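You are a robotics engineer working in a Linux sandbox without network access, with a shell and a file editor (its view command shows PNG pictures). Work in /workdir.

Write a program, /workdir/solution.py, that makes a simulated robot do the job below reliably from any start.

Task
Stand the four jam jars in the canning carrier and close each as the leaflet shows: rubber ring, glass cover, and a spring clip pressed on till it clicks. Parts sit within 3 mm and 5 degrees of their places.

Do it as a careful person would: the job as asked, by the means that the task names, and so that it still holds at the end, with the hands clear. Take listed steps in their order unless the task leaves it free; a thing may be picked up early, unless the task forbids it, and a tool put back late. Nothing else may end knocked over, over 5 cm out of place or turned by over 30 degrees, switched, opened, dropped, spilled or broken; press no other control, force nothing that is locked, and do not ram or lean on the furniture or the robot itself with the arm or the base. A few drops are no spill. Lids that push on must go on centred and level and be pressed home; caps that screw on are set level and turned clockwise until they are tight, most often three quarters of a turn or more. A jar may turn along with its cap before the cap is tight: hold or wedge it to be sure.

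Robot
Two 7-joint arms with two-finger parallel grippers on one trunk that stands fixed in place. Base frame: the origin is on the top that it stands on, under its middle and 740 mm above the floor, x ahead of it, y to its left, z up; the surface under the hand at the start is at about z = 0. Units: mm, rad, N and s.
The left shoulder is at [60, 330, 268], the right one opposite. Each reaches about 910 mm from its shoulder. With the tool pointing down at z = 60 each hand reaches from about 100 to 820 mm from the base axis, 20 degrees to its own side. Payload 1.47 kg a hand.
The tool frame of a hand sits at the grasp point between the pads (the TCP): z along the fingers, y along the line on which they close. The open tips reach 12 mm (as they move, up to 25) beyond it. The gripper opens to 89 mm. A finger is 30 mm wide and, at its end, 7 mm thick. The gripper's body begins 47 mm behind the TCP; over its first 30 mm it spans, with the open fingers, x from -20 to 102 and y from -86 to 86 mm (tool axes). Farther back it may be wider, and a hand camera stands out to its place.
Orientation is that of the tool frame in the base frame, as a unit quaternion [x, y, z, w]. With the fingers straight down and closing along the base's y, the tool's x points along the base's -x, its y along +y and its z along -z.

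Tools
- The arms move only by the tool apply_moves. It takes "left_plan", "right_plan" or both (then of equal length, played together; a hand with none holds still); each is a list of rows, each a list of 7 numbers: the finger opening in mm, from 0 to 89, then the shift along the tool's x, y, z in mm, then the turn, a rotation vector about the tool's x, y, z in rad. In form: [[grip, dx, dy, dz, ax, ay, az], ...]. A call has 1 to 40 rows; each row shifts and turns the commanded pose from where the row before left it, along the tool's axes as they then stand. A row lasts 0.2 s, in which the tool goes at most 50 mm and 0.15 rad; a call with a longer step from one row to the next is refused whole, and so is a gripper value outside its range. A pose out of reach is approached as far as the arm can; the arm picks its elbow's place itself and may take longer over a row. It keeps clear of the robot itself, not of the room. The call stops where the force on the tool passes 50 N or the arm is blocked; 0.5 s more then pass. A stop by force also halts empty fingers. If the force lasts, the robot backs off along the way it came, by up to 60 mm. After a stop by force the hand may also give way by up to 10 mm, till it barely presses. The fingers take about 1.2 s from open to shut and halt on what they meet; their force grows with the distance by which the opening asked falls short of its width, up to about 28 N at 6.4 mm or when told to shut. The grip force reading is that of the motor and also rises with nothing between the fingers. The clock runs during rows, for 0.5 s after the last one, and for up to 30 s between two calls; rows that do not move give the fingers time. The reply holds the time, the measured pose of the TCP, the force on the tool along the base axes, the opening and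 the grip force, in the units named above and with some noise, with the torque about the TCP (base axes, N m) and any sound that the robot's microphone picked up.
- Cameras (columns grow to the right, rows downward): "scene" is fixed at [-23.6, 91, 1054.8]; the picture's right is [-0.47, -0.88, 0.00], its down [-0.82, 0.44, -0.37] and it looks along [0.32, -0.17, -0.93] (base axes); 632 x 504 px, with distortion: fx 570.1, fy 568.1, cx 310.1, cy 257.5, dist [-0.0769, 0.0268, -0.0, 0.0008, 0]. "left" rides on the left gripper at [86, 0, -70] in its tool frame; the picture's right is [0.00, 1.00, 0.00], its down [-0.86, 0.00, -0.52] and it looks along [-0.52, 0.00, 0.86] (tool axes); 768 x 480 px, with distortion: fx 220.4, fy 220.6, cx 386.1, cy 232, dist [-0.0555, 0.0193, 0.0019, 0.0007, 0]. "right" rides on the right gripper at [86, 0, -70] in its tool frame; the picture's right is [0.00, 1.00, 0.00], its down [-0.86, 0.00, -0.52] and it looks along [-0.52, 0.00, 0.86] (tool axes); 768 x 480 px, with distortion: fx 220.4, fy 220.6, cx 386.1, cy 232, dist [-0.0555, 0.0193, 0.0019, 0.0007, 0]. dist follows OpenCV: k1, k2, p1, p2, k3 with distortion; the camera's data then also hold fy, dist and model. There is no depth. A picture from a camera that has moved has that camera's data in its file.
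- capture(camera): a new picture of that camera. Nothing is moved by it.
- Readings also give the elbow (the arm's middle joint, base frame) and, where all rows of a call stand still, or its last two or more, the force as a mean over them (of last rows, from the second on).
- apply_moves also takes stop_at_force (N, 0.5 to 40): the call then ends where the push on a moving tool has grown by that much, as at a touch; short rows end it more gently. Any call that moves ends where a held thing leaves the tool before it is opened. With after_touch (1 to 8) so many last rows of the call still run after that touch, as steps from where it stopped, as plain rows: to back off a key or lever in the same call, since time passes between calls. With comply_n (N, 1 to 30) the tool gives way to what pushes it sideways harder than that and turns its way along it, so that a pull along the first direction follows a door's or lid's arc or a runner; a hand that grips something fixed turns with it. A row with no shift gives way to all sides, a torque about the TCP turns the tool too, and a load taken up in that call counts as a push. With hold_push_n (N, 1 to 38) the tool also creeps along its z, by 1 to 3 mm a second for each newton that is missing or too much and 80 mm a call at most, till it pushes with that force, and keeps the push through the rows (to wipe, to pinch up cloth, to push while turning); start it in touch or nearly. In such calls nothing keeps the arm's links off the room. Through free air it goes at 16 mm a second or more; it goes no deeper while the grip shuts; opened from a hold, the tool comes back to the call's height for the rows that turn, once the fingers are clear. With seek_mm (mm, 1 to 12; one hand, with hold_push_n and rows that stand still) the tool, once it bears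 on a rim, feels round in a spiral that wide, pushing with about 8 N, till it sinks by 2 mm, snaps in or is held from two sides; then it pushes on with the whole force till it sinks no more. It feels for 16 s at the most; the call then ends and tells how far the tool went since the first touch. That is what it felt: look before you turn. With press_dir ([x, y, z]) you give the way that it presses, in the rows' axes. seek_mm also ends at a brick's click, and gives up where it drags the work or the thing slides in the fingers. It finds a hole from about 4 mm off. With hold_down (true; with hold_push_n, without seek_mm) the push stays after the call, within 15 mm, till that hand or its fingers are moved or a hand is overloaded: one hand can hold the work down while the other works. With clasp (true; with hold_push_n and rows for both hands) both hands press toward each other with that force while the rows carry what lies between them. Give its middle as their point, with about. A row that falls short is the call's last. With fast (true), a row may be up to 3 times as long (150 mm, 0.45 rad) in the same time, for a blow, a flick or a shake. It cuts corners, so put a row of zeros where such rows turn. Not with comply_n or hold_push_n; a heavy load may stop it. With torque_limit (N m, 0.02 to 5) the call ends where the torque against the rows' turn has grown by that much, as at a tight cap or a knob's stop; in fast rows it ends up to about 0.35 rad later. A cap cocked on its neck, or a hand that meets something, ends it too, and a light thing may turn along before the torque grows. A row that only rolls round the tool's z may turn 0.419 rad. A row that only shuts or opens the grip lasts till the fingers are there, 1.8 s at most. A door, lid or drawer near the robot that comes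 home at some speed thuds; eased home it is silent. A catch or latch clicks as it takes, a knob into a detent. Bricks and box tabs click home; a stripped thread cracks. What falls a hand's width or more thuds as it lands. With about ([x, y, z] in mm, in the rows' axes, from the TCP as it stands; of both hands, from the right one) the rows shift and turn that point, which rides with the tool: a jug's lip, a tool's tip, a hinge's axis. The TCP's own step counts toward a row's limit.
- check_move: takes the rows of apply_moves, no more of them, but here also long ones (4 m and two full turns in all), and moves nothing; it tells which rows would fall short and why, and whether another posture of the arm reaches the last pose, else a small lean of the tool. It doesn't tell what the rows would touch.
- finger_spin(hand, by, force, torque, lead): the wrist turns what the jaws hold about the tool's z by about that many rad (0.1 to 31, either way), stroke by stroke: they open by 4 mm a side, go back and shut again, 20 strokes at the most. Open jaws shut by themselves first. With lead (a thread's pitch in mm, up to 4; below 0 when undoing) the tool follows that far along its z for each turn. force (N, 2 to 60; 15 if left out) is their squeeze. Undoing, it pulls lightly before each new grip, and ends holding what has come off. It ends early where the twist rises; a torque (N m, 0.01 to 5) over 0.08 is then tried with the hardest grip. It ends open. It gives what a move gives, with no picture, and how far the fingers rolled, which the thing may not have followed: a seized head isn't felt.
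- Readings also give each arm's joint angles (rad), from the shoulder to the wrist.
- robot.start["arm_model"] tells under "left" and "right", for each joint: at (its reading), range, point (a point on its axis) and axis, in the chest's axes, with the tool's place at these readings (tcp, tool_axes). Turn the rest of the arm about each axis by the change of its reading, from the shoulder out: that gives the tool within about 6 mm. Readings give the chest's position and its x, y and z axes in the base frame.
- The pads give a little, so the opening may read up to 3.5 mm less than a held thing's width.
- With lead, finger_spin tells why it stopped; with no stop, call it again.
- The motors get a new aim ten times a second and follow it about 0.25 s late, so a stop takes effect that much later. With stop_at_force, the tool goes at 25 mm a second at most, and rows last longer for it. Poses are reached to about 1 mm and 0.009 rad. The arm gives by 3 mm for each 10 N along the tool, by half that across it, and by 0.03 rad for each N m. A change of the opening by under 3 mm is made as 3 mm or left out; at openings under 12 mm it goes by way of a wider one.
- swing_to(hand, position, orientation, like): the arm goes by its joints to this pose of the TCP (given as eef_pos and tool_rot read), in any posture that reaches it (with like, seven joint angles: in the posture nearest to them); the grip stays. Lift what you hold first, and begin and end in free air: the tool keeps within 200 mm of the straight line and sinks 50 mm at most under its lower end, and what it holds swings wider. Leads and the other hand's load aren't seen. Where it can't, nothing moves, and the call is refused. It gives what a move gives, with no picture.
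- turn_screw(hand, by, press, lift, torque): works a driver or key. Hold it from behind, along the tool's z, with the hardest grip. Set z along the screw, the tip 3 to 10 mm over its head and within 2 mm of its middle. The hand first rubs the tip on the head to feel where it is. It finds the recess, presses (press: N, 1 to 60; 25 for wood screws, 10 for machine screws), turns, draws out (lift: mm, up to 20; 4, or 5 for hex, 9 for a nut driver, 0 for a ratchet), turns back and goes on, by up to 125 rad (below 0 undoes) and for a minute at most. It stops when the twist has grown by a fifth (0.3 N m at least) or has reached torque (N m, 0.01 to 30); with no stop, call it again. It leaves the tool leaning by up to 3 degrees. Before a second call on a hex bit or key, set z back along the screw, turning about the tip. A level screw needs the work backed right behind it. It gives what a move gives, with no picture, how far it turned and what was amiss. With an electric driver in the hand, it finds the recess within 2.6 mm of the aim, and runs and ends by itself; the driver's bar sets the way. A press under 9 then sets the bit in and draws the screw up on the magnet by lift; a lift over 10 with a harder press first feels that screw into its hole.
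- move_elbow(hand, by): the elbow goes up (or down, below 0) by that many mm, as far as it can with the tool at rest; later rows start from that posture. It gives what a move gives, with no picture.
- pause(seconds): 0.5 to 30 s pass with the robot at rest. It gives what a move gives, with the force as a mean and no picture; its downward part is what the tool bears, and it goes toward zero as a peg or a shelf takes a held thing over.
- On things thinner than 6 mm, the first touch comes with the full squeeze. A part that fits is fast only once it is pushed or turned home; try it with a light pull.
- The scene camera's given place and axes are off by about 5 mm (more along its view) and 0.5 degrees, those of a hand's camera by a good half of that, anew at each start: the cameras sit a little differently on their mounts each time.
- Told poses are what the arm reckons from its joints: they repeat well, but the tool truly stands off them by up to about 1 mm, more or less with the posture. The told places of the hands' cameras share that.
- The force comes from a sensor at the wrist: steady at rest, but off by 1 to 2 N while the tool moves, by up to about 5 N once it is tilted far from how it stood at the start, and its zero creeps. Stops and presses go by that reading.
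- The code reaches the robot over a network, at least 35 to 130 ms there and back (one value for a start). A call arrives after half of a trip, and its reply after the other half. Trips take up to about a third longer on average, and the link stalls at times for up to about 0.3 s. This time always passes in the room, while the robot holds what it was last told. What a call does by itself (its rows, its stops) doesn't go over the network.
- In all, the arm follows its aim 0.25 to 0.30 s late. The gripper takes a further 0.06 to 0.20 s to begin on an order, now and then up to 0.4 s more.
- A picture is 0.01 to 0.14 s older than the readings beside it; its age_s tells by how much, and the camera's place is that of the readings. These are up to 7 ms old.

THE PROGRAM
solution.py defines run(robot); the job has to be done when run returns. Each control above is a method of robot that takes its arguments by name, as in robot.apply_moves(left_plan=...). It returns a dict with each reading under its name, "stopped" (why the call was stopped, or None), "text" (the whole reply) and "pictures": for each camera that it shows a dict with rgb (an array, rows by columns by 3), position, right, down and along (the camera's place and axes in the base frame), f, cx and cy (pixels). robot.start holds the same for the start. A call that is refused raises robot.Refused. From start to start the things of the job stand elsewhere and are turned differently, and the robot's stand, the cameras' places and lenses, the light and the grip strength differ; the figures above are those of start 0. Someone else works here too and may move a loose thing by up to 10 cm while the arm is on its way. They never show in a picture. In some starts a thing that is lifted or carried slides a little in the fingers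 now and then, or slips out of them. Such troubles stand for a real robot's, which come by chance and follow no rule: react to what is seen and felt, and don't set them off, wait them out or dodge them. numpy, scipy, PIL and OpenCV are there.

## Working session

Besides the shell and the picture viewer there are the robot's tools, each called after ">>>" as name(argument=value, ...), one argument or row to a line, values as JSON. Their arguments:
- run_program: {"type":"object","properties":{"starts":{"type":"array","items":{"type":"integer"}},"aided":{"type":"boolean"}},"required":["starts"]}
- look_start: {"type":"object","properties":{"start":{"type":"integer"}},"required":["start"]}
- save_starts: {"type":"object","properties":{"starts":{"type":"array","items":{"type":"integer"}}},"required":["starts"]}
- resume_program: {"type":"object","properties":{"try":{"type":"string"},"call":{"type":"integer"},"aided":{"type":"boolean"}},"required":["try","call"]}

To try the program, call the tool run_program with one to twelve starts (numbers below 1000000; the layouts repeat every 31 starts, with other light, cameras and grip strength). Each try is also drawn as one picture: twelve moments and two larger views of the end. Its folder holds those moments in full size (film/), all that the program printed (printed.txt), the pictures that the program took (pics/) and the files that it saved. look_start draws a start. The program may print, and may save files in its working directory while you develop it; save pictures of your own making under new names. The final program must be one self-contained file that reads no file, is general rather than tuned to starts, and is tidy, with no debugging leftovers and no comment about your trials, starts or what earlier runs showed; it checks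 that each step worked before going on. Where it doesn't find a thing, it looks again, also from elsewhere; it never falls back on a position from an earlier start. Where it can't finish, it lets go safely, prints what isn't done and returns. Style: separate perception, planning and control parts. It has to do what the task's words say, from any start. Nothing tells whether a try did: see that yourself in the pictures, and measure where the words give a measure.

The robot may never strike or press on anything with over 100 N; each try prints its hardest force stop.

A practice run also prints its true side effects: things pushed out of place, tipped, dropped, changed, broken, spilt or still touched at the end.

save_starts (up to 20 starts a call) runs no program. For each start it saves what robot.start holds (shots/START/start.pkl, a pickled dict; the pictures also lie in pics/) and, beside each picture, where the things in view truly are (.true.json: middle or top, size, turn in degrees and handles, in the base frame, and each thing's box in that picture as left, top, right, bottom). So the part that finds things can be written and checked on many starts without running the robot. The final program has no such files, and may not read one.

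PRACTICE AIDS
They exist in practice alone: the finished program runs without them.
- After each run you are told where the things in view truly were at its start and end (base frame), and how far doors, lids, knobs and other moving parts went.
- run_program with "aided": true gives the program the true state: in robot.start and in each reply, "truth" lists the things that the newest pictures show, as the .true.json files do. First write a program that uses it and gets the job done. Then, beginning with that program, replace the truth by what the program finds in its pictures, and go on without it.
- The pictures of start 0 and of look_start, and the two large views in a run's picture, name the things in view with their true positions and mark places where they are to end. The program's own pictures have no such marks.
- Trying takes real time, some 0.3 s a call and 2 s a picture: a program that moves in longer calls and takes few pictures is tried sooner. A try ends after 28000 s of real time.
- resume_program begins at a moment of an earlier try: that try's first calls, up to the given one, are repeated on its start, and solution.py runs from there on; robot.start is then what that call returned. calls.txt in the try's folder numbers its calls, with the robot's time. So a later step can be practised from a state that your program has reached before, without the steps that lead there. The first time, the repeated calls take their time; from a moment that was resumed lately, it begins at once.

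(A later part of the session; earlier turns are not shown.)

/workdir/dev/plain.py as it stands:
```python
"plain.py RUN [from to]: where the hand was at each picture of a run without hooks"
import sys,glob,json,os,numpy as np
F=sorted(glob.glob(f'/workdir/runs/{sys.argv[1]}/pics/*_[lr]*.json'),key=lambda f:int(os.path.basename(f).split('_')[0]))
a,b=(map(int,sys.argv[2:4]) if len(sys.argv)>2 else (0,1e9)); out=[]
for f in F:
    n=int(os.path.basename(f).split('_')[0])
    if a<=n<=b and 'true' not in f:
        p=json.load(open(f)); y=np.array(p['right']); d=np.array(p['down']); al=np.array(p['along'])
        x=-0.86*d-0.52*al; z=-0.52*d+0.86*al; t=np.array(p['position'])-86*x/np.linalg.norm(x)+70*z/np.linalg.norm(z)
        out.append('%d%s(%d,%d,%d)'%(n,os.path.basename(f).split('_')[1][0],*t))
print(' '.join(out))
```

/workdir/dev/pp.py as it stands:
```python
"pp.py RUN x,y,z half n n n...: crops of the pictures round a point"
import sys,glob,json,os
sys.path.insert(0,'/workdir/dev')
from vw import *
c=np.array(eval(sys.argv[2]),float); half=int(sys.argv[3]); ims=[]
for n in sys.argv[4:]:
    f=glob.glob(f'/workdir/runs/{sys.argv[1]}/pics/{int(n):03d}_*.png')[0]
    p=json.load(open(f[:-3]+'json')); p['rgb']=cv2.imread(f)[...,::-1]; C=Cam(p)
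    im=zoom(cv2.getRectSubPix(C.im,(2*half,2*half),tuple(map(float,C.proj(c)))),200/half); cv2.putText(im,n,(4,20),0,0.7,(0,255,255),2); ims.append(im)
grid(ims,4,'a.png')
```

View /workdir/runs/036_start229/film.png

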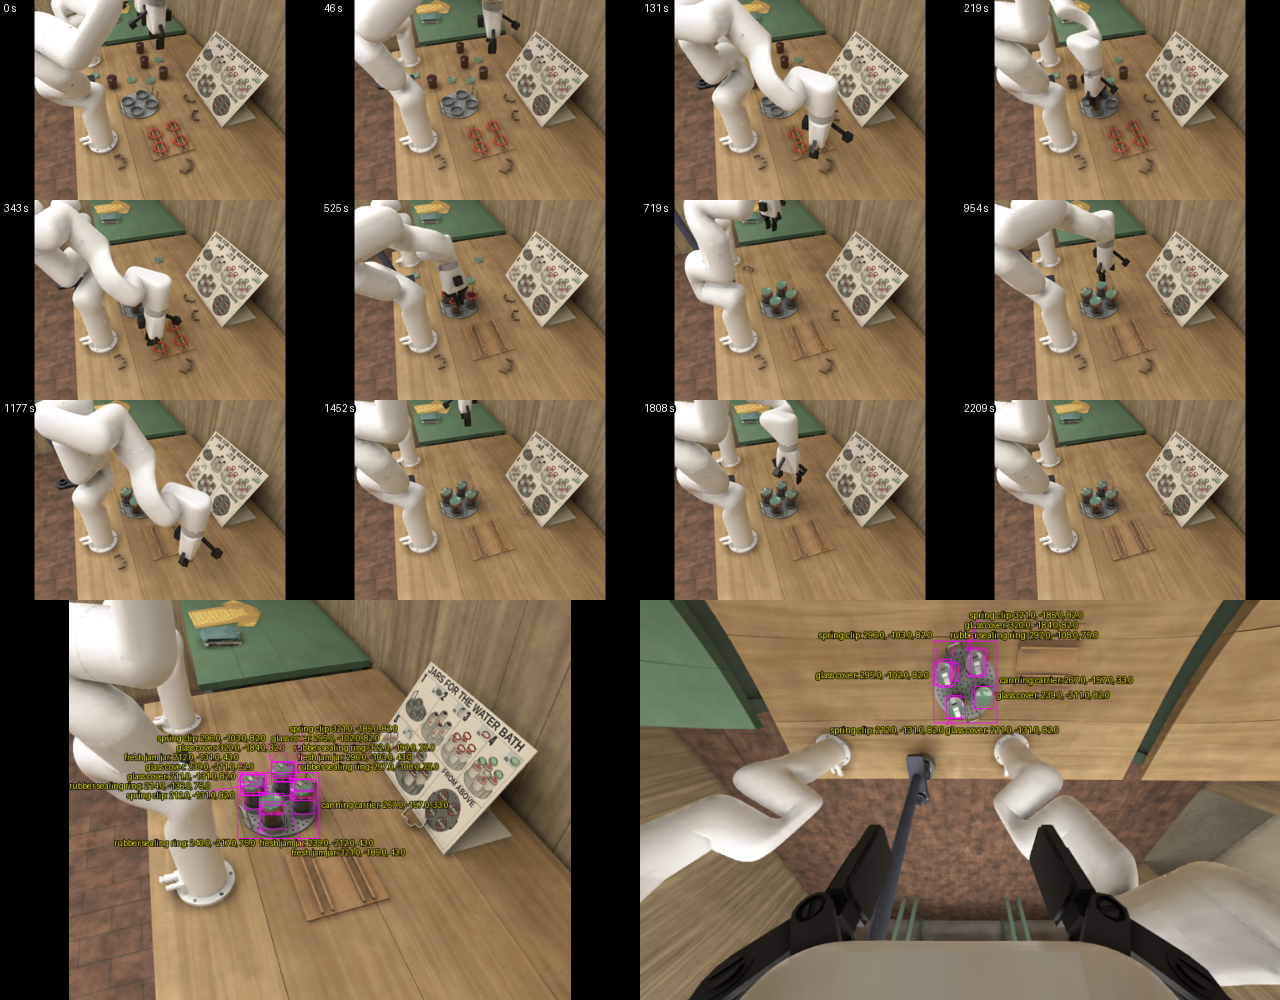

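View /workdir/view/a.png

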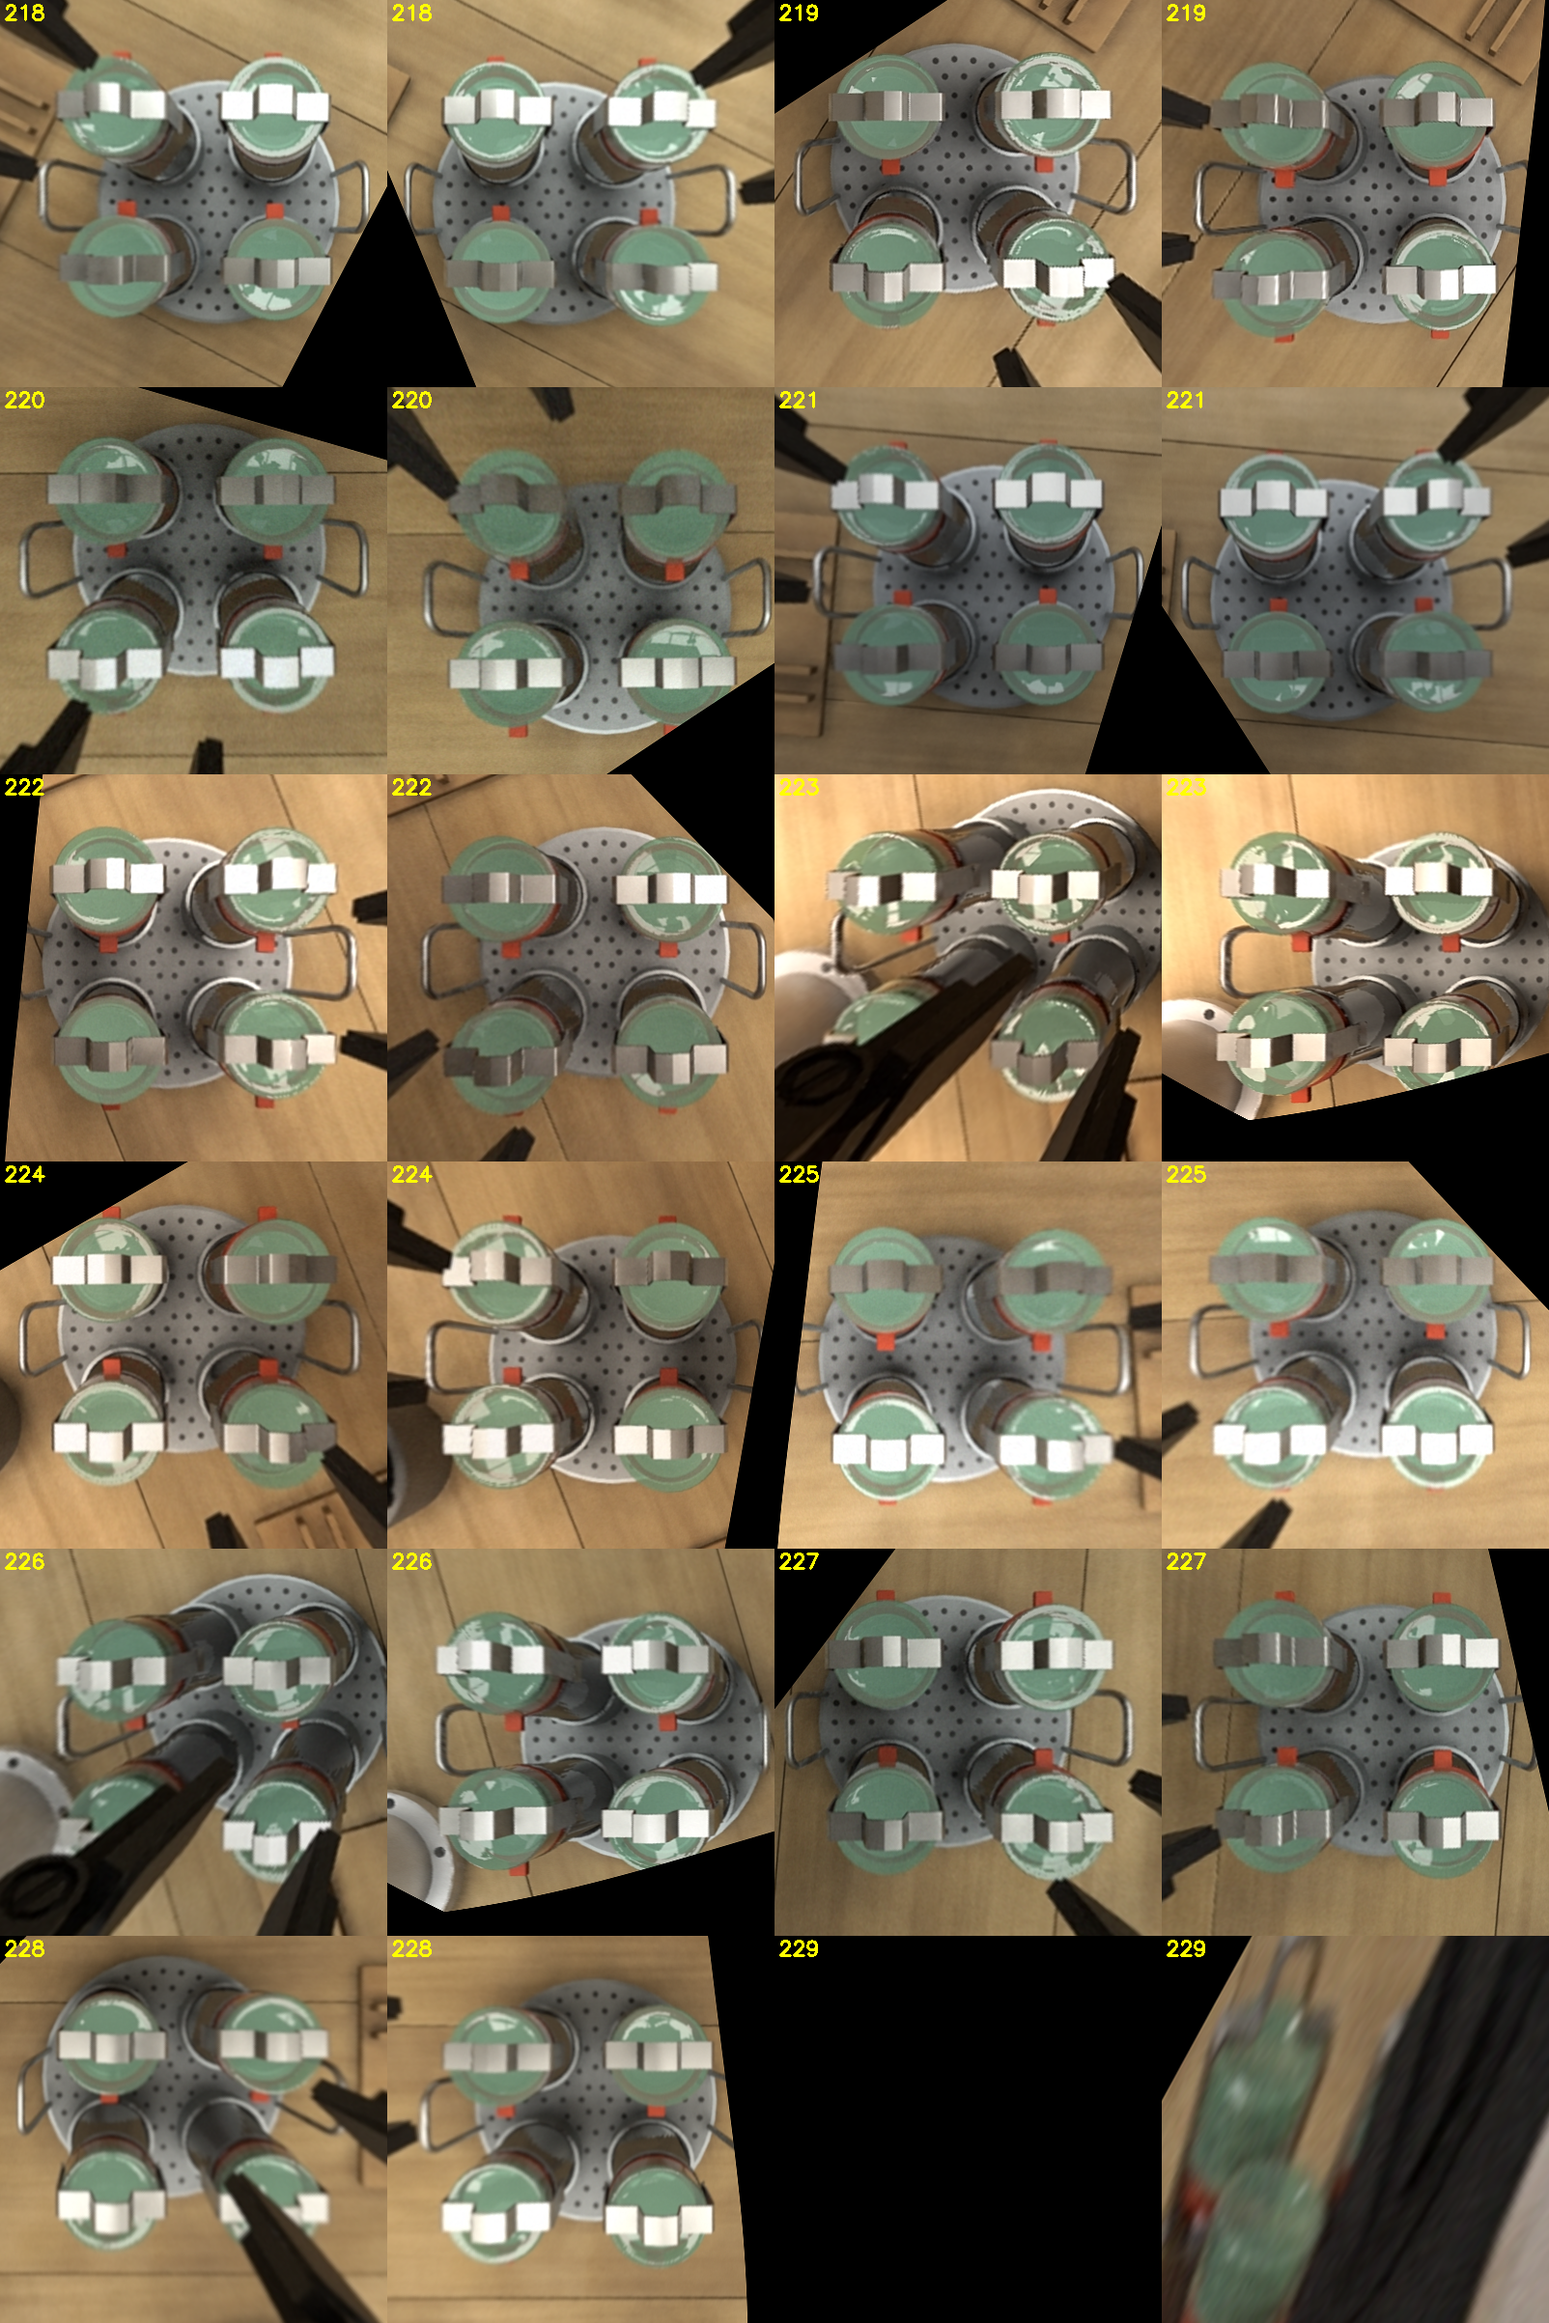

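```bash
cd /workdir; python3 dev/plain.py 036_start229 380 1500 | fold -w 4000; ls runs/036_start229/film; cat src/d4_room.py
```

```text
381r(334,-226,113) 412r(335,-228,147) 416r(334,-434,92) 418r(333,-435,50) 420r(334,-434,38) 423r(334,-435,93) 426r(253,-251,150) 428r(252,-251,114) 482r(252,-252,150) 486r(269,51,83) 488r(269,50,39) 490r(270,51,24) 494r(270,51,84) 497r(213,-128,160) 499r(213,-127,117) 510r(212,-128,159) 514r(372,13,83) 516r(372,14,40) 518r(372,13,23) 521r(372,13,84) 525r(294,-101,159) 527r(294,-100,116) 538r(294,-101,158) 543r(484,209,83) 545r(484,210,40) 547r(485,210,24) 550r(485,210,84) 555r(321,-183,160) 557r(321,-183,117) 569r(321,-183,158) 573r(70,160,84) 575r(69,160,39) 577r(70,160,23) 581r(70,160,84) 585r(239,-209,159) 587r(240,-209,117) 598r(240,-209,158) 608l(508,-202,91) 610l(510,-203,45) 612l(510,-203,26) 615l(510,-203,91) 620l(151,178,105) 628l(148,173,103) 637r(158,192,127) 639r(157,190,67) 641r(156,191,53) 644r(156,191,128) 647r(212,-127,191) 649r(211,-128,154) 688l(490,-312,91) 690l(492,-314,45) 692l(492,-313,26) 701l(380,89,330) 704l(380,289,330) 707l(380,289,331) 710l(340,299,331) 713l(410,189,331) 716l(360,60,331) 722r(379,-89,329) 725r(379,-288,329) 728r(379,-289,329) 731r(339,-298,329) 734r(410,-189,329) 738r(360,-60,329) 742r(315,-576,133) 745r(317,-524,134) 748r(366,-510,133) 751r(362,-790,156) 754r(378,-741,156) 757r(428,-740,157) 762r(337,-175,174) 765r(287,-107,174) 768r(294,-114,174) 771r(229,-60,174) 774r(310,-134,174) 777r(250,-75,174) 780r(356,-215,174) 783r(316,-141,174) 788r(220,-118,219) 791r(329,-29,219) 794r(519,-60,219) 797r(599,-199,219) 800r(519,-329,219) 803r(429,-559,219) 806r(260,-618,219) 809r(260,-619,219) 817l(220,119,221) 820l(330,29,220) 824l(520,60,220) 827l(600,199,220) 830l(519,329,221) 833l(430,559,221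) 836l(260,619,220) 839l(261,620,220) 845r(565,-364,133) 849r(535,-323,133) 852r(565,-281,133) 856r(397,-829,156) 859r(412,-780,156) 862r(464,-777,156) 865r(479,-793,156) 868r(487,-743,156) 871r(538,-733,157) 874r(455,-814,156) 878r(465,-764,156) 881r(517,-756,156) 884r(220,-851,156) 887r(249,-808,156) 890r(298,-820,156) 894r(353,-551,87) 896r(353,-551,40) 898r(352,-551,21) 902r(353,-551,87) 906r(431,98,86) 917r(425,100,86) 924l(417,104,92) 926l(418,103,45) 928l(418,103,26) 931l(418,104,91) 935l(160,146,105) 944l(162,146,103) 952r(161,167,128) 954r(161,166,67) 956r(160,166,53) 959r(160,166,128) 962r(294,-101,190) 964r(294,-101,154) 998r(128,-452,95) 1000r(127,-453,48) 1002r(127,-453,30) 1005r(127,-453,95) 1011r(426,244,95) 1018r(417,248,97) 1024r(423,249,90) 1026r(424,249,43) 1028r(424,248,25) 1031r(424,248,90) 1035r(176,205,103) 1043r(176,205,102) 1048r(160,197,127) 1050r(160,196,68) 1052r(159,196,53) 1055r(160,197,129) 1058r(320,-182,190) 1060r(320,-183,153) 1091r(379,-89,330) 1094r(379,-289,330) 1097r(379,-289,329) 1100r(340,-299,329) 1103r(410,-189,329) 1106r(359,-59,329) 1113l(380,89,330) 1116l(379,290,330) 1119l(380,289,331) 1122l(340,299,331) 1125l(410,189,330) 1128l(360,59,331) 1131l(275,-146,176) 1134l(349,-105,175) 1137l(205,-107,175) 1140l(283,-73,176) 1143l(170,-171,176) 1146l(251,-147,175) 1149l(240,-210,175) 1152l(318,-178,175) 1158l(220,119,221) 1161l(330,29,221) 1164l(519,60,221) 1167l(600,199,220) 1170l(520,329,221) 1173l(430,559,220) 1176l(260,619,221) 1179l(260,619,220) 1187r(220,-119,219) 1190r(329,-29,219) 1193r(520,-59,219) 1196r(599,-198,219) 1199r(519,-329,219) 1202r(429,-558,219) 1205r(259,-619,219) 1208r(260,-618,219) 1212r(440,-825,156) 1215r(452,-775,157) 1218r(504,-770,156) 1221r(345,-822,156) 1224r(363,-775,156) 1227r(415,-775,156) 1230r(499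,-774,156) 1233r(505,-723,156) 1236r(555,-711,156) 1239r(255,-835,156) 1242r(280,-790,156) 1245r(330,-798,156) 1248r(474,-798,156) 1251r(483,-747,156) 1254r(534,-737,156) 1260r(379,-89,329) 1263r(379,-289,329) 1266r(380,-289,329) 1269r(339,-299,329) 1272r(410,-189,329) 1275r(360,-59,329) 1281l(380,89,331) 1284l(380,289,330) 1287l(381,289,330) 1290l(341,300,331) 1293l(411,189,331) 1296l(361,59,330) 1299l(275,-146,175) 1302l(349,-105,175) 1305l(206,-107,176) 1308l(282,-73,175) 1311l(171,-171,176) 1314l(251,-147,176) 1317l(240,-210,176
) 1320l(318,-178,176) 1326l(220,119,220) 1329l(330,29,221) 1332l(520,59,221) 1335l(600,199,220) 1338l(520,329,220) 1341l(430,559,220) 1344l(261,619,220) 1347l(260,620,221) 1355r(220,-119,219) 1358r(329,-28,219) 1361r(519,-59,220) 1364r(600,-199,219) 1367r(519,-329,219) 1370r(430,-559,219) 1373r(260,-619,218) 1376r(260,-619,219) 1384l(536,483,157) 1387l(493,511,158) 1390l(504,561,158) 1397r(523,-749,133) 1400r(526,-698,133) 1403r(575,-684,133) 1406r(125,-822,133) 1409r(159,-784,134) 1412r(207,-804,133) 1415r(78,-819,133) 1418r(116,-784,133) 1421r(162,-809,133) 1426r(378,-89,329) 1429r(379,-289,329) 1432r(379,-289,329) 1435r(339,-299,329) 1439r(410,-189,330) 1442r(359,-59,329) 1448l(380,89,330) 1451l(380,289,330) 1454l(380,289,331) 1457l(340,299,331) 1460l(410,189,330) 1463l(360,60,331) 1466l(275,-146,176) 1469l(349,-105,176) 1472l(205,-106,175) 1475l(282,-73,175) 1478l(171,-171,176) 1481l(251,-146,175) 1484l(240,-210,175) 1487l(318,-178,176) 1492l(220,119,221) 1495l(330,29,221) 1499l(520,59,220)
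00_0s.png
01_46s.png
02_131s.png
03_219s.png
04_343s.png
05_525s.png
06_719s.png
07_954s.png
08_1177s.png
09_1452s.png
10_1808s.png
11_2209s.png


# ---- the room: what the arms have to keep away from besides the parts

class Fence:
    """Until the room has been seen, the arms keep to about the width that they take up at rest."""

    def __init__(self, resting_balls):
        y, radius = resting_balls[:, 1], resting_balls[:, 3]
        self.left, self.right = max(492, (y + radius).max() + 40), min(-492, (y - radius).min() - 40)

    def gaps(self, balls):
        return np.minimum(self.left - balls[..., 1], balls[..., 1] - self.right) - balls[..., 3]


class Backdrop:
    """The leaflet that leans at the back of the bench, and the wall behind it."""
    LEAN, HALF_WIDTH, TOP, WALL = np.radians(28.5), 210, 265, 262

    def __init__(self, foot):
        self.foot = foot  # the middle of the leaflet's lower edge, with x toward the wall

    def gaps(self, balls):
        x, y, z = np.moveaxis(carry(inv(self.foot), balls[..., :3]), -1, 0)
        before = z * np.sin(self.LEAN) - x * np.cos(self.LEAN)
        leaflet = np.max([before, np.abs(y) - self.HALF_WIDTH, z - self.TOP], 0)
        return np.minimum(leaflet, self.WALL - x) - balls[..., 3]


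def keypoints(view):
    """The camera's place, and the ray and the description of each striking spot in the view."""
    image = np.clip(128 + 150 * (view.brightness - blur(view.brightness, 12)), 0, 255).astype(np.uint8)
    open_view = cv2.resize((view.free_depth > 5000).astype(np.uint8), image.shape[::-1])
    spots, looks = cv2.SIFT_create(1200, contrastThreshold=0.03).detectAndCompute(image, open_view)
    rays = view.camera.rays(np.array([spot.pt for spot in spots])) @ view.pose[:3, :3].T
    return view.pose[:3, 3], rays, looks / np.linalg.norm(looks, axis=1, keepdims=True)


def stereo_points(views):
    """Points in space at which two views show the same spot."""
    points = []
    for (eye, rays, looks), (eye_2, rays_2, looks_2) in itertools.combinations(map(keypoints, views), 2):
        unlike = 1 - looks @ looks_2.T
        partner, least = unlike.argmin(1), np.sort(unlike, 1)[:, :2]
        sure = (least[:, 0] < 0.8 * least[:, 1]) & (unlike.argmin(0)[partner] == np.arange(len(partner)))
        rays, rays_2, base = rays[sure], rays_2[partner[sure]], eye_2 - eye
        across = np.cross(rays, rays_2)
        sine = np.linalg.norm(across, axis=1) + 1e-6
        depth = (np.cross(base, rays_2) * across).sum(1) / sine ** 2
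        meet = (sine > 0.14) & (depth > 100) & (depth < 1000) & (np.abs(across @ base) < 10 * sine)
        points.append((eye + depth[:, None] * rays)[meet])
    return np.vstack(points)


def find_backdrop(views):
    """Finds the leaflet as the leaning plane that holds the most points; None if there is none."""
    points = stereo_points(views)
    points = points[(points[:, 2] > 25) & (points[:, 2] < Backdrop.TOP)]
    best = np.zeros((0, 3)), 0
    for turn in range(-180, 180):
        local = carry(spin(-turn), points)
        local[:, 0] -= local[:, 2] * np.tan(Backdrop.LEAN)
        crowd = ndimage.gaussian_filter1d(np.histogram(local[:, 0], np.arange(0, 1200))[0].astype(float), 6)
        on_plane = local[np.abs(local[:, 0] - crowd.argmax()) < 8]
        if len(on_plane) > len(best[0]):
            best = on_plane, turn
    on_plane, turn = best
    if len(on_plane) < 40:
        return None
    foot = spin(turn) @ shift(np.median(on_plane[:, 0]), np.percentile(on_plane[:, 1], [3, 97]).mean())
    upward, half = np.array([np.sin(Backdrop.LEAN), 0, np.cos(Backdrop.LEAN)]), np.array([0, Backdrop.HALF_WIDTH, 0])
    border = straight_edges([half + 200 * upward, half, -half, 200 * upward - half], ANY_COLOUR, 10,
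                            np.cross(upward, (0, 1, 0)))
    return Backdrop(fit(views, border, foot, (24, 60, 0, 0, 0, 4))[0])
```

```bash
cd /workdir; sed -n 684,702p runs/036_start229/calls.txt | cut -c1-260; python3 dev/pp.py 036_start229 540,-330,10 60 688 690 692 725 797 800 845 849 852 1097 1196 1199
```

```text
684 839.7 s swing_to
685 840.8 s apply_moves
686 840.9 s capture
687 843.2 s swing_to
688 844.2 s apply_moves
689 844.3 s capture
690 855.9 s swing_to
691 858.1 s swing_to
692 859.1 s apply_moves
693 859.2 s capture
694 861.8 s swing_to
695 862.8 s apply_moves
696 862.9 s capture
697 865.3 s swing_to
698 866.3 s apply_moves
699 866.4 s capture
700 875.2 s swing_to
701 876.2 s apply_moves
702 876.3 s capture
```

View /workdir/view/a.png

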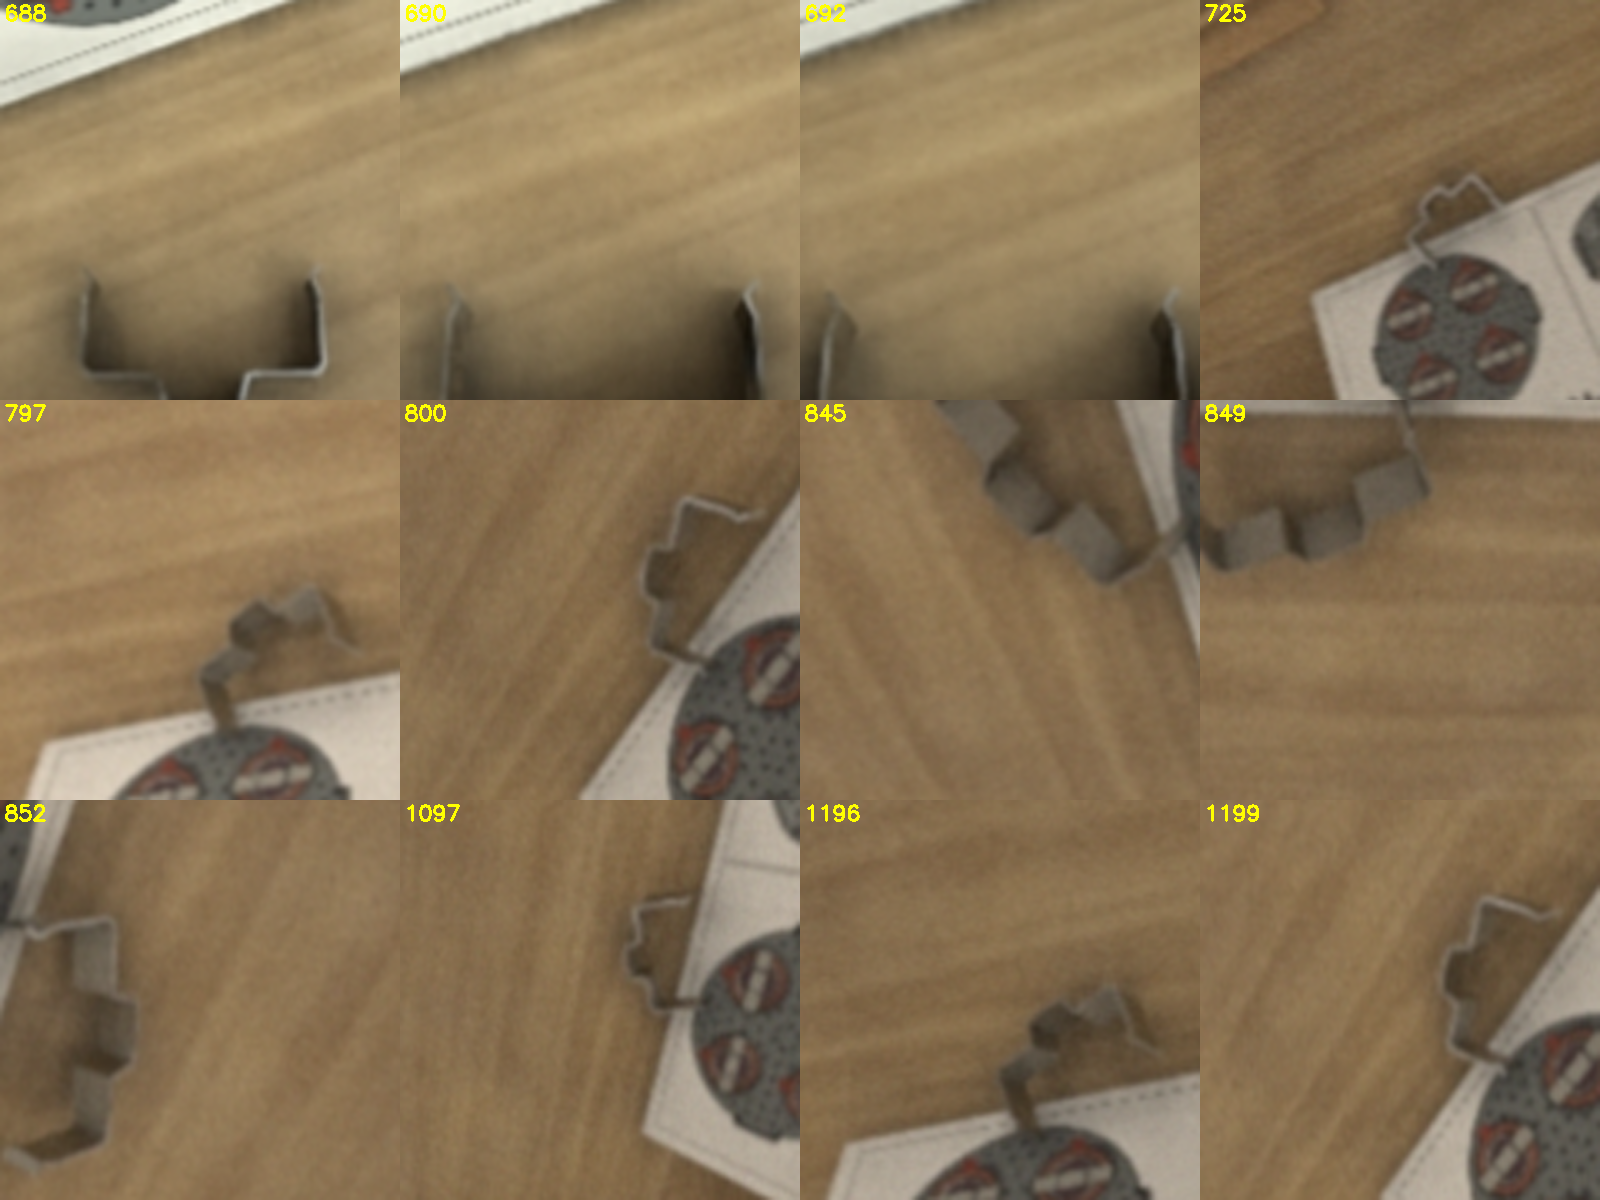

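>>> save_starts(
  starts=[229],
)

```text
shots/229: start.pkl, pics/000_scene.true.json, pics/000_right.true.json, pics/000_left.true.json
```

```bash
cd /workdir; sed -n 150,460p src/e_planning.py
```

```text
    def __init__(self, start, world):
        self.world = world
        self.chains = {hand: Chain(start, hand) for hand in HANDS}
        self.keep_out = np.vstack([chain.keep_out() for chain in self.chains.values()])
        self.shunned = []
        self.working = None
        self.parking, self.resting = {}, {}
        for hand, chain in self.chains.items():
            # Turned inward, a parked arm takes its shoulder's motor out of the other hand's way.
            inward = -55 * np.sign(chain.shoulder[1])
            pose = shift(*chain.shoulder[:2], 590) @ spin(inward) @ shift(220) @ spin(-inward) @ DOWNWARD
            self.parking[hand] = pose, chain.solve(pose[None])[0][0]
            self.rest(hand, np.array(start[f"{hand}_joint angles"]))
            world.on_bench.append(chain.shoulder[:2])
        world.room = Fence(np.vstack(list(self.resting.values())))

    def rest(self, hand, posture):
        """Notes how an arm stands while the other one works."""
        chain = self.chains[hand]
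        tool, points, axes = chain.forward(posture[None])
        self.resting[hand] = np.vstack([chain.link_balls(points, axes)[0], chain.column_balls(),
                                        placed_balls(tool[0], hand_balls(80))])

    def robot_balls(self, hand, posture, tool, opening):
        """The balls of the whole robot while this hand works."""
        chain = self.chains[hand]
        return np.vstack([chain.link_balls(*chain.forward(posture[None])[1:])[0], chain.column_balls(),
                          placed_balls(tool, hand_balls(opening)), self.resting[other(hand)], POLE])

    def leeway(self, hand, postures, opening):
        """For each posture, how much nearer to the columns the arm, which reckons with a slim hand, would go."""
        chain = self.chains[hand]
        tool, points, axes = chain.forward(postures)
        return np.minimum(ball_gaps(placed_balls(tool, hand_balls(opening) * [1, 1, 1, 0.6]), self.keep_out),
                          ball_gaps(chain.link_balls(points, axes)[:, 7:], chain.column_balls()) - 17)

    def gaps(self, hand, postures, opening, load=NO_BALLS, without=(), on_bench=False):
        """For each posture, the least distance of arm, hand and load from anything else."""
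        chain, balls = self.chains[hand], np.vstack([hand_balls(opening), load])
        tool, points, axes = chain.forward(postures)
        own, links = placed_balls(tool, balls), chain.link_balls(points, axes)
        body = np.concatenate([own, links], 1)
        over_bench = own[..., 2] - own[..., 3] + np.where(on_bench & (balls[:, 3] < 10), TRANSIT_MARGIN, 0)
        return np.min([self.world.gaps(body, without), over_bench.min(1), self.leeway(hand, postures, opening),
                       ball_gaps(body, np.vstack([POLE, self.resting[other(hand)]])) - 5,
                       ball_gaps(own, chain.column_balls()), ball_gaps(own, links[:, :4])], 0)

    def shun(self, hand, pose):
        """Rules out a pose that has not worked out, and those near it."""
        self.shunned.append((hand, pose))

    def effort(self, hand, poses, postures, gaps, opening):
        effort = (np.abs(postures) @ [0, 0, 1.5, 0, 0.5, 0, 0.3] + 4 * np.maximum(0, 1 - postures[:, 3])
                  + 3 * np.maximum(0, np.abs(postures[:, 6]) - 2.6)
                  + np.maximum(0, 25 - gaps) / 8 + np.maximum(0, 4 - gaps)
                  + np.maximum(0, 28 - self.leeway(hand, postures, opening)) / 3)
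        for pose in (pose for shunning, pose in self.shunned if shunning == hand):
            unlike = np.abs(poses - pose)
            effort[(unlike[:, :3, :3].max((1, 2)) < 0.2) & (unlike[:, :3, 3].max(1) < 25)] = np.inf
        return effort

    def viewpoint(self, hand, poses, opening):
        """One of the poses that the hand can go to, the earlier the better, and its posture; or None."""
        postures, good = self.chains[hand].solve(poses)
        gaps = self.gaps(hand, postures, opening)
        effort = np.where(good & (gaps > TRANSIT_MARGIN), self.effort(hand, poses, postures, gaps, opening), np.inf)
        best = (effort + np.arange(len(poses))).argmin()
        return (poses[best], postures[best]) if np.isfinite(effort[best]) else None

    def vantages(self, hand, spot, height, turn):
        """Poses for a look at a spot from near by; the turn counts from the way that the arm points."""
        shoulder = self.chains[hand].shoulder[:2]
        distance, bearing = np.linalg.norm(spot - shoulder), np.degrees(np.arctan2(*(spot - shoulder)[::-1]))
        return np.array([shift(*shoulder, height) @ spin(bearing) @ shift(out) @ spin(turn + more)
                         @ shift(-45) @ DOWNWARD for more in (0, -0.3 * turn) for out in
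                         np.clip(distance, 330, 640) - np.sign(distance - 400) * np.array([0, 50, 100, 150])])

    def hand_for(self, spot):
        """The hand that can best have a look at a spot."""
        return min(HANDS, key=lambda hand: abs(np.linalg.norm(spot - self.chains[hand].shoulder[:2]) - 430)
                   + 100 * (hand != self.working))

    def is_free(self, part):
        """Whether a loose part could really stand where one seems to be."""
        ball = np.array([[[*part.middle, part.pose[2, 3] + 8, 1]]])
        body = np.vstack([POLE] + [chain.column_balls() for chain in self.chains.values()])
        reach = min(np.linalg.norm(part.middle - chain.shoulder[:2]) for chain in self.chains.values())
        return reach < 860 and self.world.gaps(ball)[0] > 3 and ball_gaps(ball, body)[0] > 20

    def visits(self, hand, targets, grip, hold):
        """For each target, the best way for this hand to get there with this grip, or None."""
        visits = [None] * len(targets)
        for index, target in enumerate(targets):
            kind, chain = target.kind, self.chains[hand]
            poses = np.array([target.pose @ spin(turn) for turn in kind.turns])
            contacts = poses @ hold
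            hovers = shift(z=kind.hover) @ contacts
            wrists = contacts[:, :3, 3] - WRIST_BEHIND * contacts[:, :3, 2]
            near = ((np.linalg.norm(wrists - chain.shoulder, axis=1) < 730)
                    & (carry(contacts, grip.corners)[..., 2].min(1) > -0.5))
            if not near.any():
                continue
            low, good = chain.solve(contacts)
            good &= near
            if not good.any():
                continue
            poses, hovers, low = poses[good], hovers[good], low[good]
            high, good = chain.solve(hovers, low)
            without = [target] + [part for part in self.world.things() if part.stack is not None
                                  and apart(part.pose, target.pose) < 20]
            stages = [(low, grip.width), (low, grip.opening), ((low + high) / 2, grip.opening)]
            if kind is RING and target.stack is not None and target not in self.world.loose:
                leaning, reached = chain.solve(poses @ dipped(0, 0) @ hold, low)
                good &= reached
                stages.append((leaning, grip.width))
            low_gaps = np.min([self.gaps(hand, *stage, without=without, on_bench=True) for stage in stages], 0)
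            high_gaps = self.gaps(hand, high, grip.opening, load_balls(kind, hold), without)
            good &= (low_gaps > -grip.overlap) & (high_gaps > 3) & (np.abs(high - low).max(1) < 1.2)
            effort = self.effort(hand, hovers, high, np.minimum(low_gaps, high_gaps), grip.opening)
            effort[~good] = np.inf
            best = effort.argmin()
            if np.isfinite(effort[best]):
                visits[index] = Visit(target, poses[best], hovers[best], high[best], effort[best] + target.cost)
        return visits

    def moves(self, things, places, righting=False):
        """For each thing, the best move that takes it to one of the places, or None."""
        best = [None] * len(things)
        if not things or not places:
            return best
        for grip in (RIGHTING_GRIPS if righting else GRIPS)[things[0].kind]:
            for hand in HANDS if grip.final or places[0].stack is None else ():
                wanted = [index for index, move in enumerate(best) if move is None or move.cost > grip.cost + 2]
                picks = self.visits(hand, [things[index] for index in wanted], grip, grip.hold)
                if not any(picks):
                    continue
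                place = cheapest(self.visits(hand, places, grip, grip.let_go @ grip.hold))
                for index, pick in zip(wanted, picks):
                    if pick and place:
                        cost = grip.cost + pick.cost + place.cost + (hand != self.working)
                        best[index] = cheapest([best[index], Move(hand, grip, pick, place, cost)])
        return best

    def free_spots(self, count=12):
        """Bare places on the bench, spread over the part that the arms reach best."""
        spots = np.array([(x, y) for x in range(160, 680, 15) for y in range(-660, 661, 15)], float)
        balls = np.c_[spots, np.zeros((len(spots), 2))][:, None]
        room = np.minimum(self.world.gaps(balls), 100 - 3 * self.world.remoteness(spots))
        reach = [np.abs(np.hypot(*(spots - chain.shoulder[:2]).T) - 450) for chain in self.chains.values()]
        merit = np.where(room > 55, room - 0.25 * np.min(reach, 0) - 0.05 * np.max(reach, 0), -np.inf)
        chosen = []
        while len(chosen) < count and np.isfinite(merit.max()):
            chosen.append(spots[merit.argmax()])
            merit[np.hypot(*(spots - chosen[-1]).T) < 90] = -np.inf
        return chosen

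    def bench_places(self, kind):
        turns = (0,) if kind.turns == ANY_TURN else range(0, 360 // len(kind.turns), 30)
        return [Thing(kind, shift(*spot) @ spin(turn)) for spot in self.free_spots() for turn in turns]

    def stopovers(self, kind, places, righting=False):
        """Places on the bench from which a part could be taken on to one of the given places."""
        stops = self.bench_places(kind)
        onward = self.moves(stops, places, righting)
        return [replace(stop, cost=move.cost) for stop, move in zip(stops, onward) if move]

    def way_back(self, move):
        """Where to put down the part of a move that cannot be finished: where it was, if that was on the bench."""
        part = move.pick.target
        places = [] if part.stack is None else self.bench_places(part.kind)
        return cheapest(self.visits(move.hand, places, move.grip, move.grip.hold)) or replace(move.pick, pose=part.pose)

    def next_move(self, things, places):
        """The next move that brings one of the things to one of the places, or nearer to it."""
        def those(kind):
            return [thing for thing in things if thing.kind is kind]

        kind, righting = places[0].kind, False
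        move = cheapest(self.moves(those(kind), places))
        while things and not move:
            places = self.stopovers(kind, places, righting)
            move = (cheapest(self.moves(those(kind), places))
                    or cheapest(self.moves(those(RIGHTED_FROM.get(kind)), places, righting=True)))
            things = [thing for thing in things if thing.kind is not kind]
            kind, righting = RIGHTED_FROM.get(kind), True
        return move

    def early_move(self):
        """A move that takes a part out into the open before the filled carrier stands in the hands' way; or None."""
        for step, part in itertools.product(STEPS[1:], self.world.loose):
            if part.kind.name == step.name:
                later = copy.copy(self)
                later.world = self.world.after(step)
                if not any(later.visits(hand, [part], grip, grip.hold)[0]
                           for grip in GRIPS[part.kind] for hand in HANDS):
                    move = cheapest(self.moves([part], self.bench_places(part.kind)))
                    if move:
                        return move
        return None

    def pinches(self, part):
        """The grips on a part that lies any way round in which the fingers touch nothing else, the best first."""
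        ways, costs = map(np.array, zip(*[
            (pitch(turn) @ roll(lean) @ spin(twist) @ shift(across, 0, depth),
             abs(across) / 6 + (10 - depth) / 2 + (abs(lean) + abs(twist)) / 6)
            for turn, across, depth in itertools.product(range(0, 360, 15), (0, -10, 10), (6, 10))
            for lean, twist in itertools.product((0, -9, 9), repeat=2)]))
        found = []
        for width, frame in ((width, frame) for width, frames in PINCHES[part.kind].items() for frame in frames):
            opening, holds = max(width + 10, 16), frame @ ways @ shift(z=-tip_reach(width))
            x, y, z = np.moveaxis(carry(inv(holds), WIRES[part.kind]), -1, 0)
            back = tip_reach(width) + 2 - z
            in_the_way = ((np.abs(x) < FINGER_HALF_WIDTH + 2) & (back > 0)
                          & (np.abs(y) > width / 2 + 4) & (np.abs(y) < opening / 2 + 9 + 0.4 * back))
            options = np.flatnonzero(((part.pose @ holds)[:, 2, 2] < -0.5) & ~in_the_way.any(1))
            room = np.full(len(options), np.inf)
            for retreat in (0, 36, 12, 24):
                balls = placed_balls(part.pose @ holds[options] @ shift(z=-retreat), hand_balls(opening))
                room = np.min([room, self.world.gaps(balls, [part]) + 2, (balls[..., 2] - balls[..., 3]).min(1)], 0)
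                options, room = options[room > 0], room[room > 0]
            lean = 1 + (part.pose @ holds[options])[:, 2, 2]
            totals = costs[options] + np.maximum(0, 8 - room) + 6 * lean + 2 * (width < 6)
            found += [Grip(holds[option] @ spin(side), width, opening, cost, overlap=3)
                      for side in (0, 180) for option, cost in zip(options, totals)]
        return sorted(found, key=lambda grip: grip.cost)

    def rescue(self, part):
        """A move that takes a part that lies any way round to the open bench, to be let go at a slant; or None."""
        lifted = replace(part, kind=replace(part.kind, turns=(0,), hover=max(50, 140 - part.pose[2, 3])))
        places, flat = self.bench_places(part.kind), 0 if part.kind is CLIP else 2  # the axis that is to end upright
        slants = [shift(z=55) @ DOWNWARD @ tip(angle) for tip in (roll, pitch) for angle in (-35, 0, 35)]
        for grip in self.pinches(part)[:150]:
            slants.sort(key=lambda tool: -abs((tool @ inv(grip.hold))[2, flat]))
            for hand in sorted(HANDS, key=lambda hand: hand != self.working):
                pick = self.visits(hand, [lifted], grip, grip.hold)[0]
                for slant in slants if pick else ():
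                    place = cheapest(self.visits(hand, places, grip, slant))
                    if place:
                        return Move(hand, grip, pick, place, grip.cost)
        return None

    def choose_tab_turn(self):
        """Either side of the carrier will do for the tabs; takes the one that the hands reach best."""
        def effort(turn):
            self.world.tab_turn = turn
            seats = [self.world.seat(stack, RING) for stack in self.world.stacks]
            moves = [cheapest(self.moves(rings, [seat])) for seat in seats]
            visits = [cheapest(self.visits(hand, [seat], grip, grip.hold)[0]
                               for hand in HANDS for grip in GRIPS[RING] if grip.final)
                      for seat in seats]
            return sum(move.cost if move else 25 + visit.cost if visit else 200 for move, visit in zip(moves, visits))

        rings = [thing for thing in self.world.loose if thing.kind is RING]
        self.world.tab_turn = min((90, 270), key=effort)

    def vias(self, hand, start, goal, upright):
        """Two lots of postures that a way may lead through: over its ends, and scattered along it."""
        chain = self.chains[hand]
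        ends = chain.forward(np.array([start, goal]))[0]
        outward = ends[:, :2, 3] - chain.shoulder[:2]
        inward = outward * (380 / np.linalg.norm(outward, axis=1, keepdims=True) - 1)
        over = [(shift(*(share * way), rise) @ pose, posture) for pose, posture, way in zip(ends, (start, goal), inward)
                for share in (0, 0.5, 1) for rise in (0, 35, 80, 150, 250) if share or rise]
        yield chain.solve(*map(np.array, zip(*over)))
        seeds, dice = np.linspace(start, goal, 60), np.random.default_rng(0)
        poses = chain.forward(seeds)[0]
        poses[:, :2, 3] += dice.normal(0, 70, (len(seeds), 2))
        poses[:, 2, 3] = ends[:, 2, 3].min() + dice.uniform(0, 220, len(seeds))
        if upright is not None:
            levelling = Rotation.from_rotvec(np.cross(poses[:, :3, :3] @ upright, (0, 0, 1)))
            poses[:, :3, :3] = levelling.as_matrix() @ poses[:, :3, :3]
        yield chain.solve(poses, seeds)

    def route(self, hand, start, goal, opening, kind=None, hold=None):
        """Postures from the start to the goal between which the arm can swing freely, or None. A jar stays upright."""
        chain, nodes = self.chains[hand], np.array([start, goal])
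        gaps = functools.partial(self.gaps, hand, opening=opening, load=load_balls(kind, hold))
        upright = hold[2, :3] if kind is JAR else None
        ends, end_gaps = chain.forward(nodes)[0], gaps(nodes)

        @functools.cache
        def is_free(first, second):
            a, b = nodes[first], nodes[second]
            postures = np.linspace(a, b, int(np.max(np.abs(b - a) / [.04, .04, .05, .05, .06, .06, .15])) + 3)
            tool = chain.forward(postures)[0]
            from_ends = np.linalg.norm(tool[:, None, :3, 3] - ends[:, :3, 3], axis=2)
            needed = np.minimum(TRANSIT_MARGIN, (end_gaps - 1 + 0.1 * from_ends).min(1))
            return ((upright is None or (tool[:, 2, :3] @ upright > 0.93).all())
                    and all((gaps(postures[part]) >= needed[part]).all() for part in (slice(2, None, 6), slice(None))))

        for postures, good in self.vias(hand, start, goal, upright):
            nodes = np.vstack([nodes, postures[good & (gaps(postures) > TRANSIT_MARGIN)]])
            path = shortest_path(nodes * [1, 1, 1, 1, 0.5, 0.5, 0.3], is_free)
            if path:
                return nodes[path]
        return None

    def can_carry(self, move):
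        """Whether there is a way from the one end of a move to the other; if not, both are shunned."""
        pick, place, grip = move.pick, move.place, move.grip
        if self.route(move.hand, pick.posture, place.posture, grip.width, pick.target.kind, grip.hold) is not None:
            return True
        self.shun(move.hand, pick.hover)
        self.shun(move.hand, place.hover)
        return False
```

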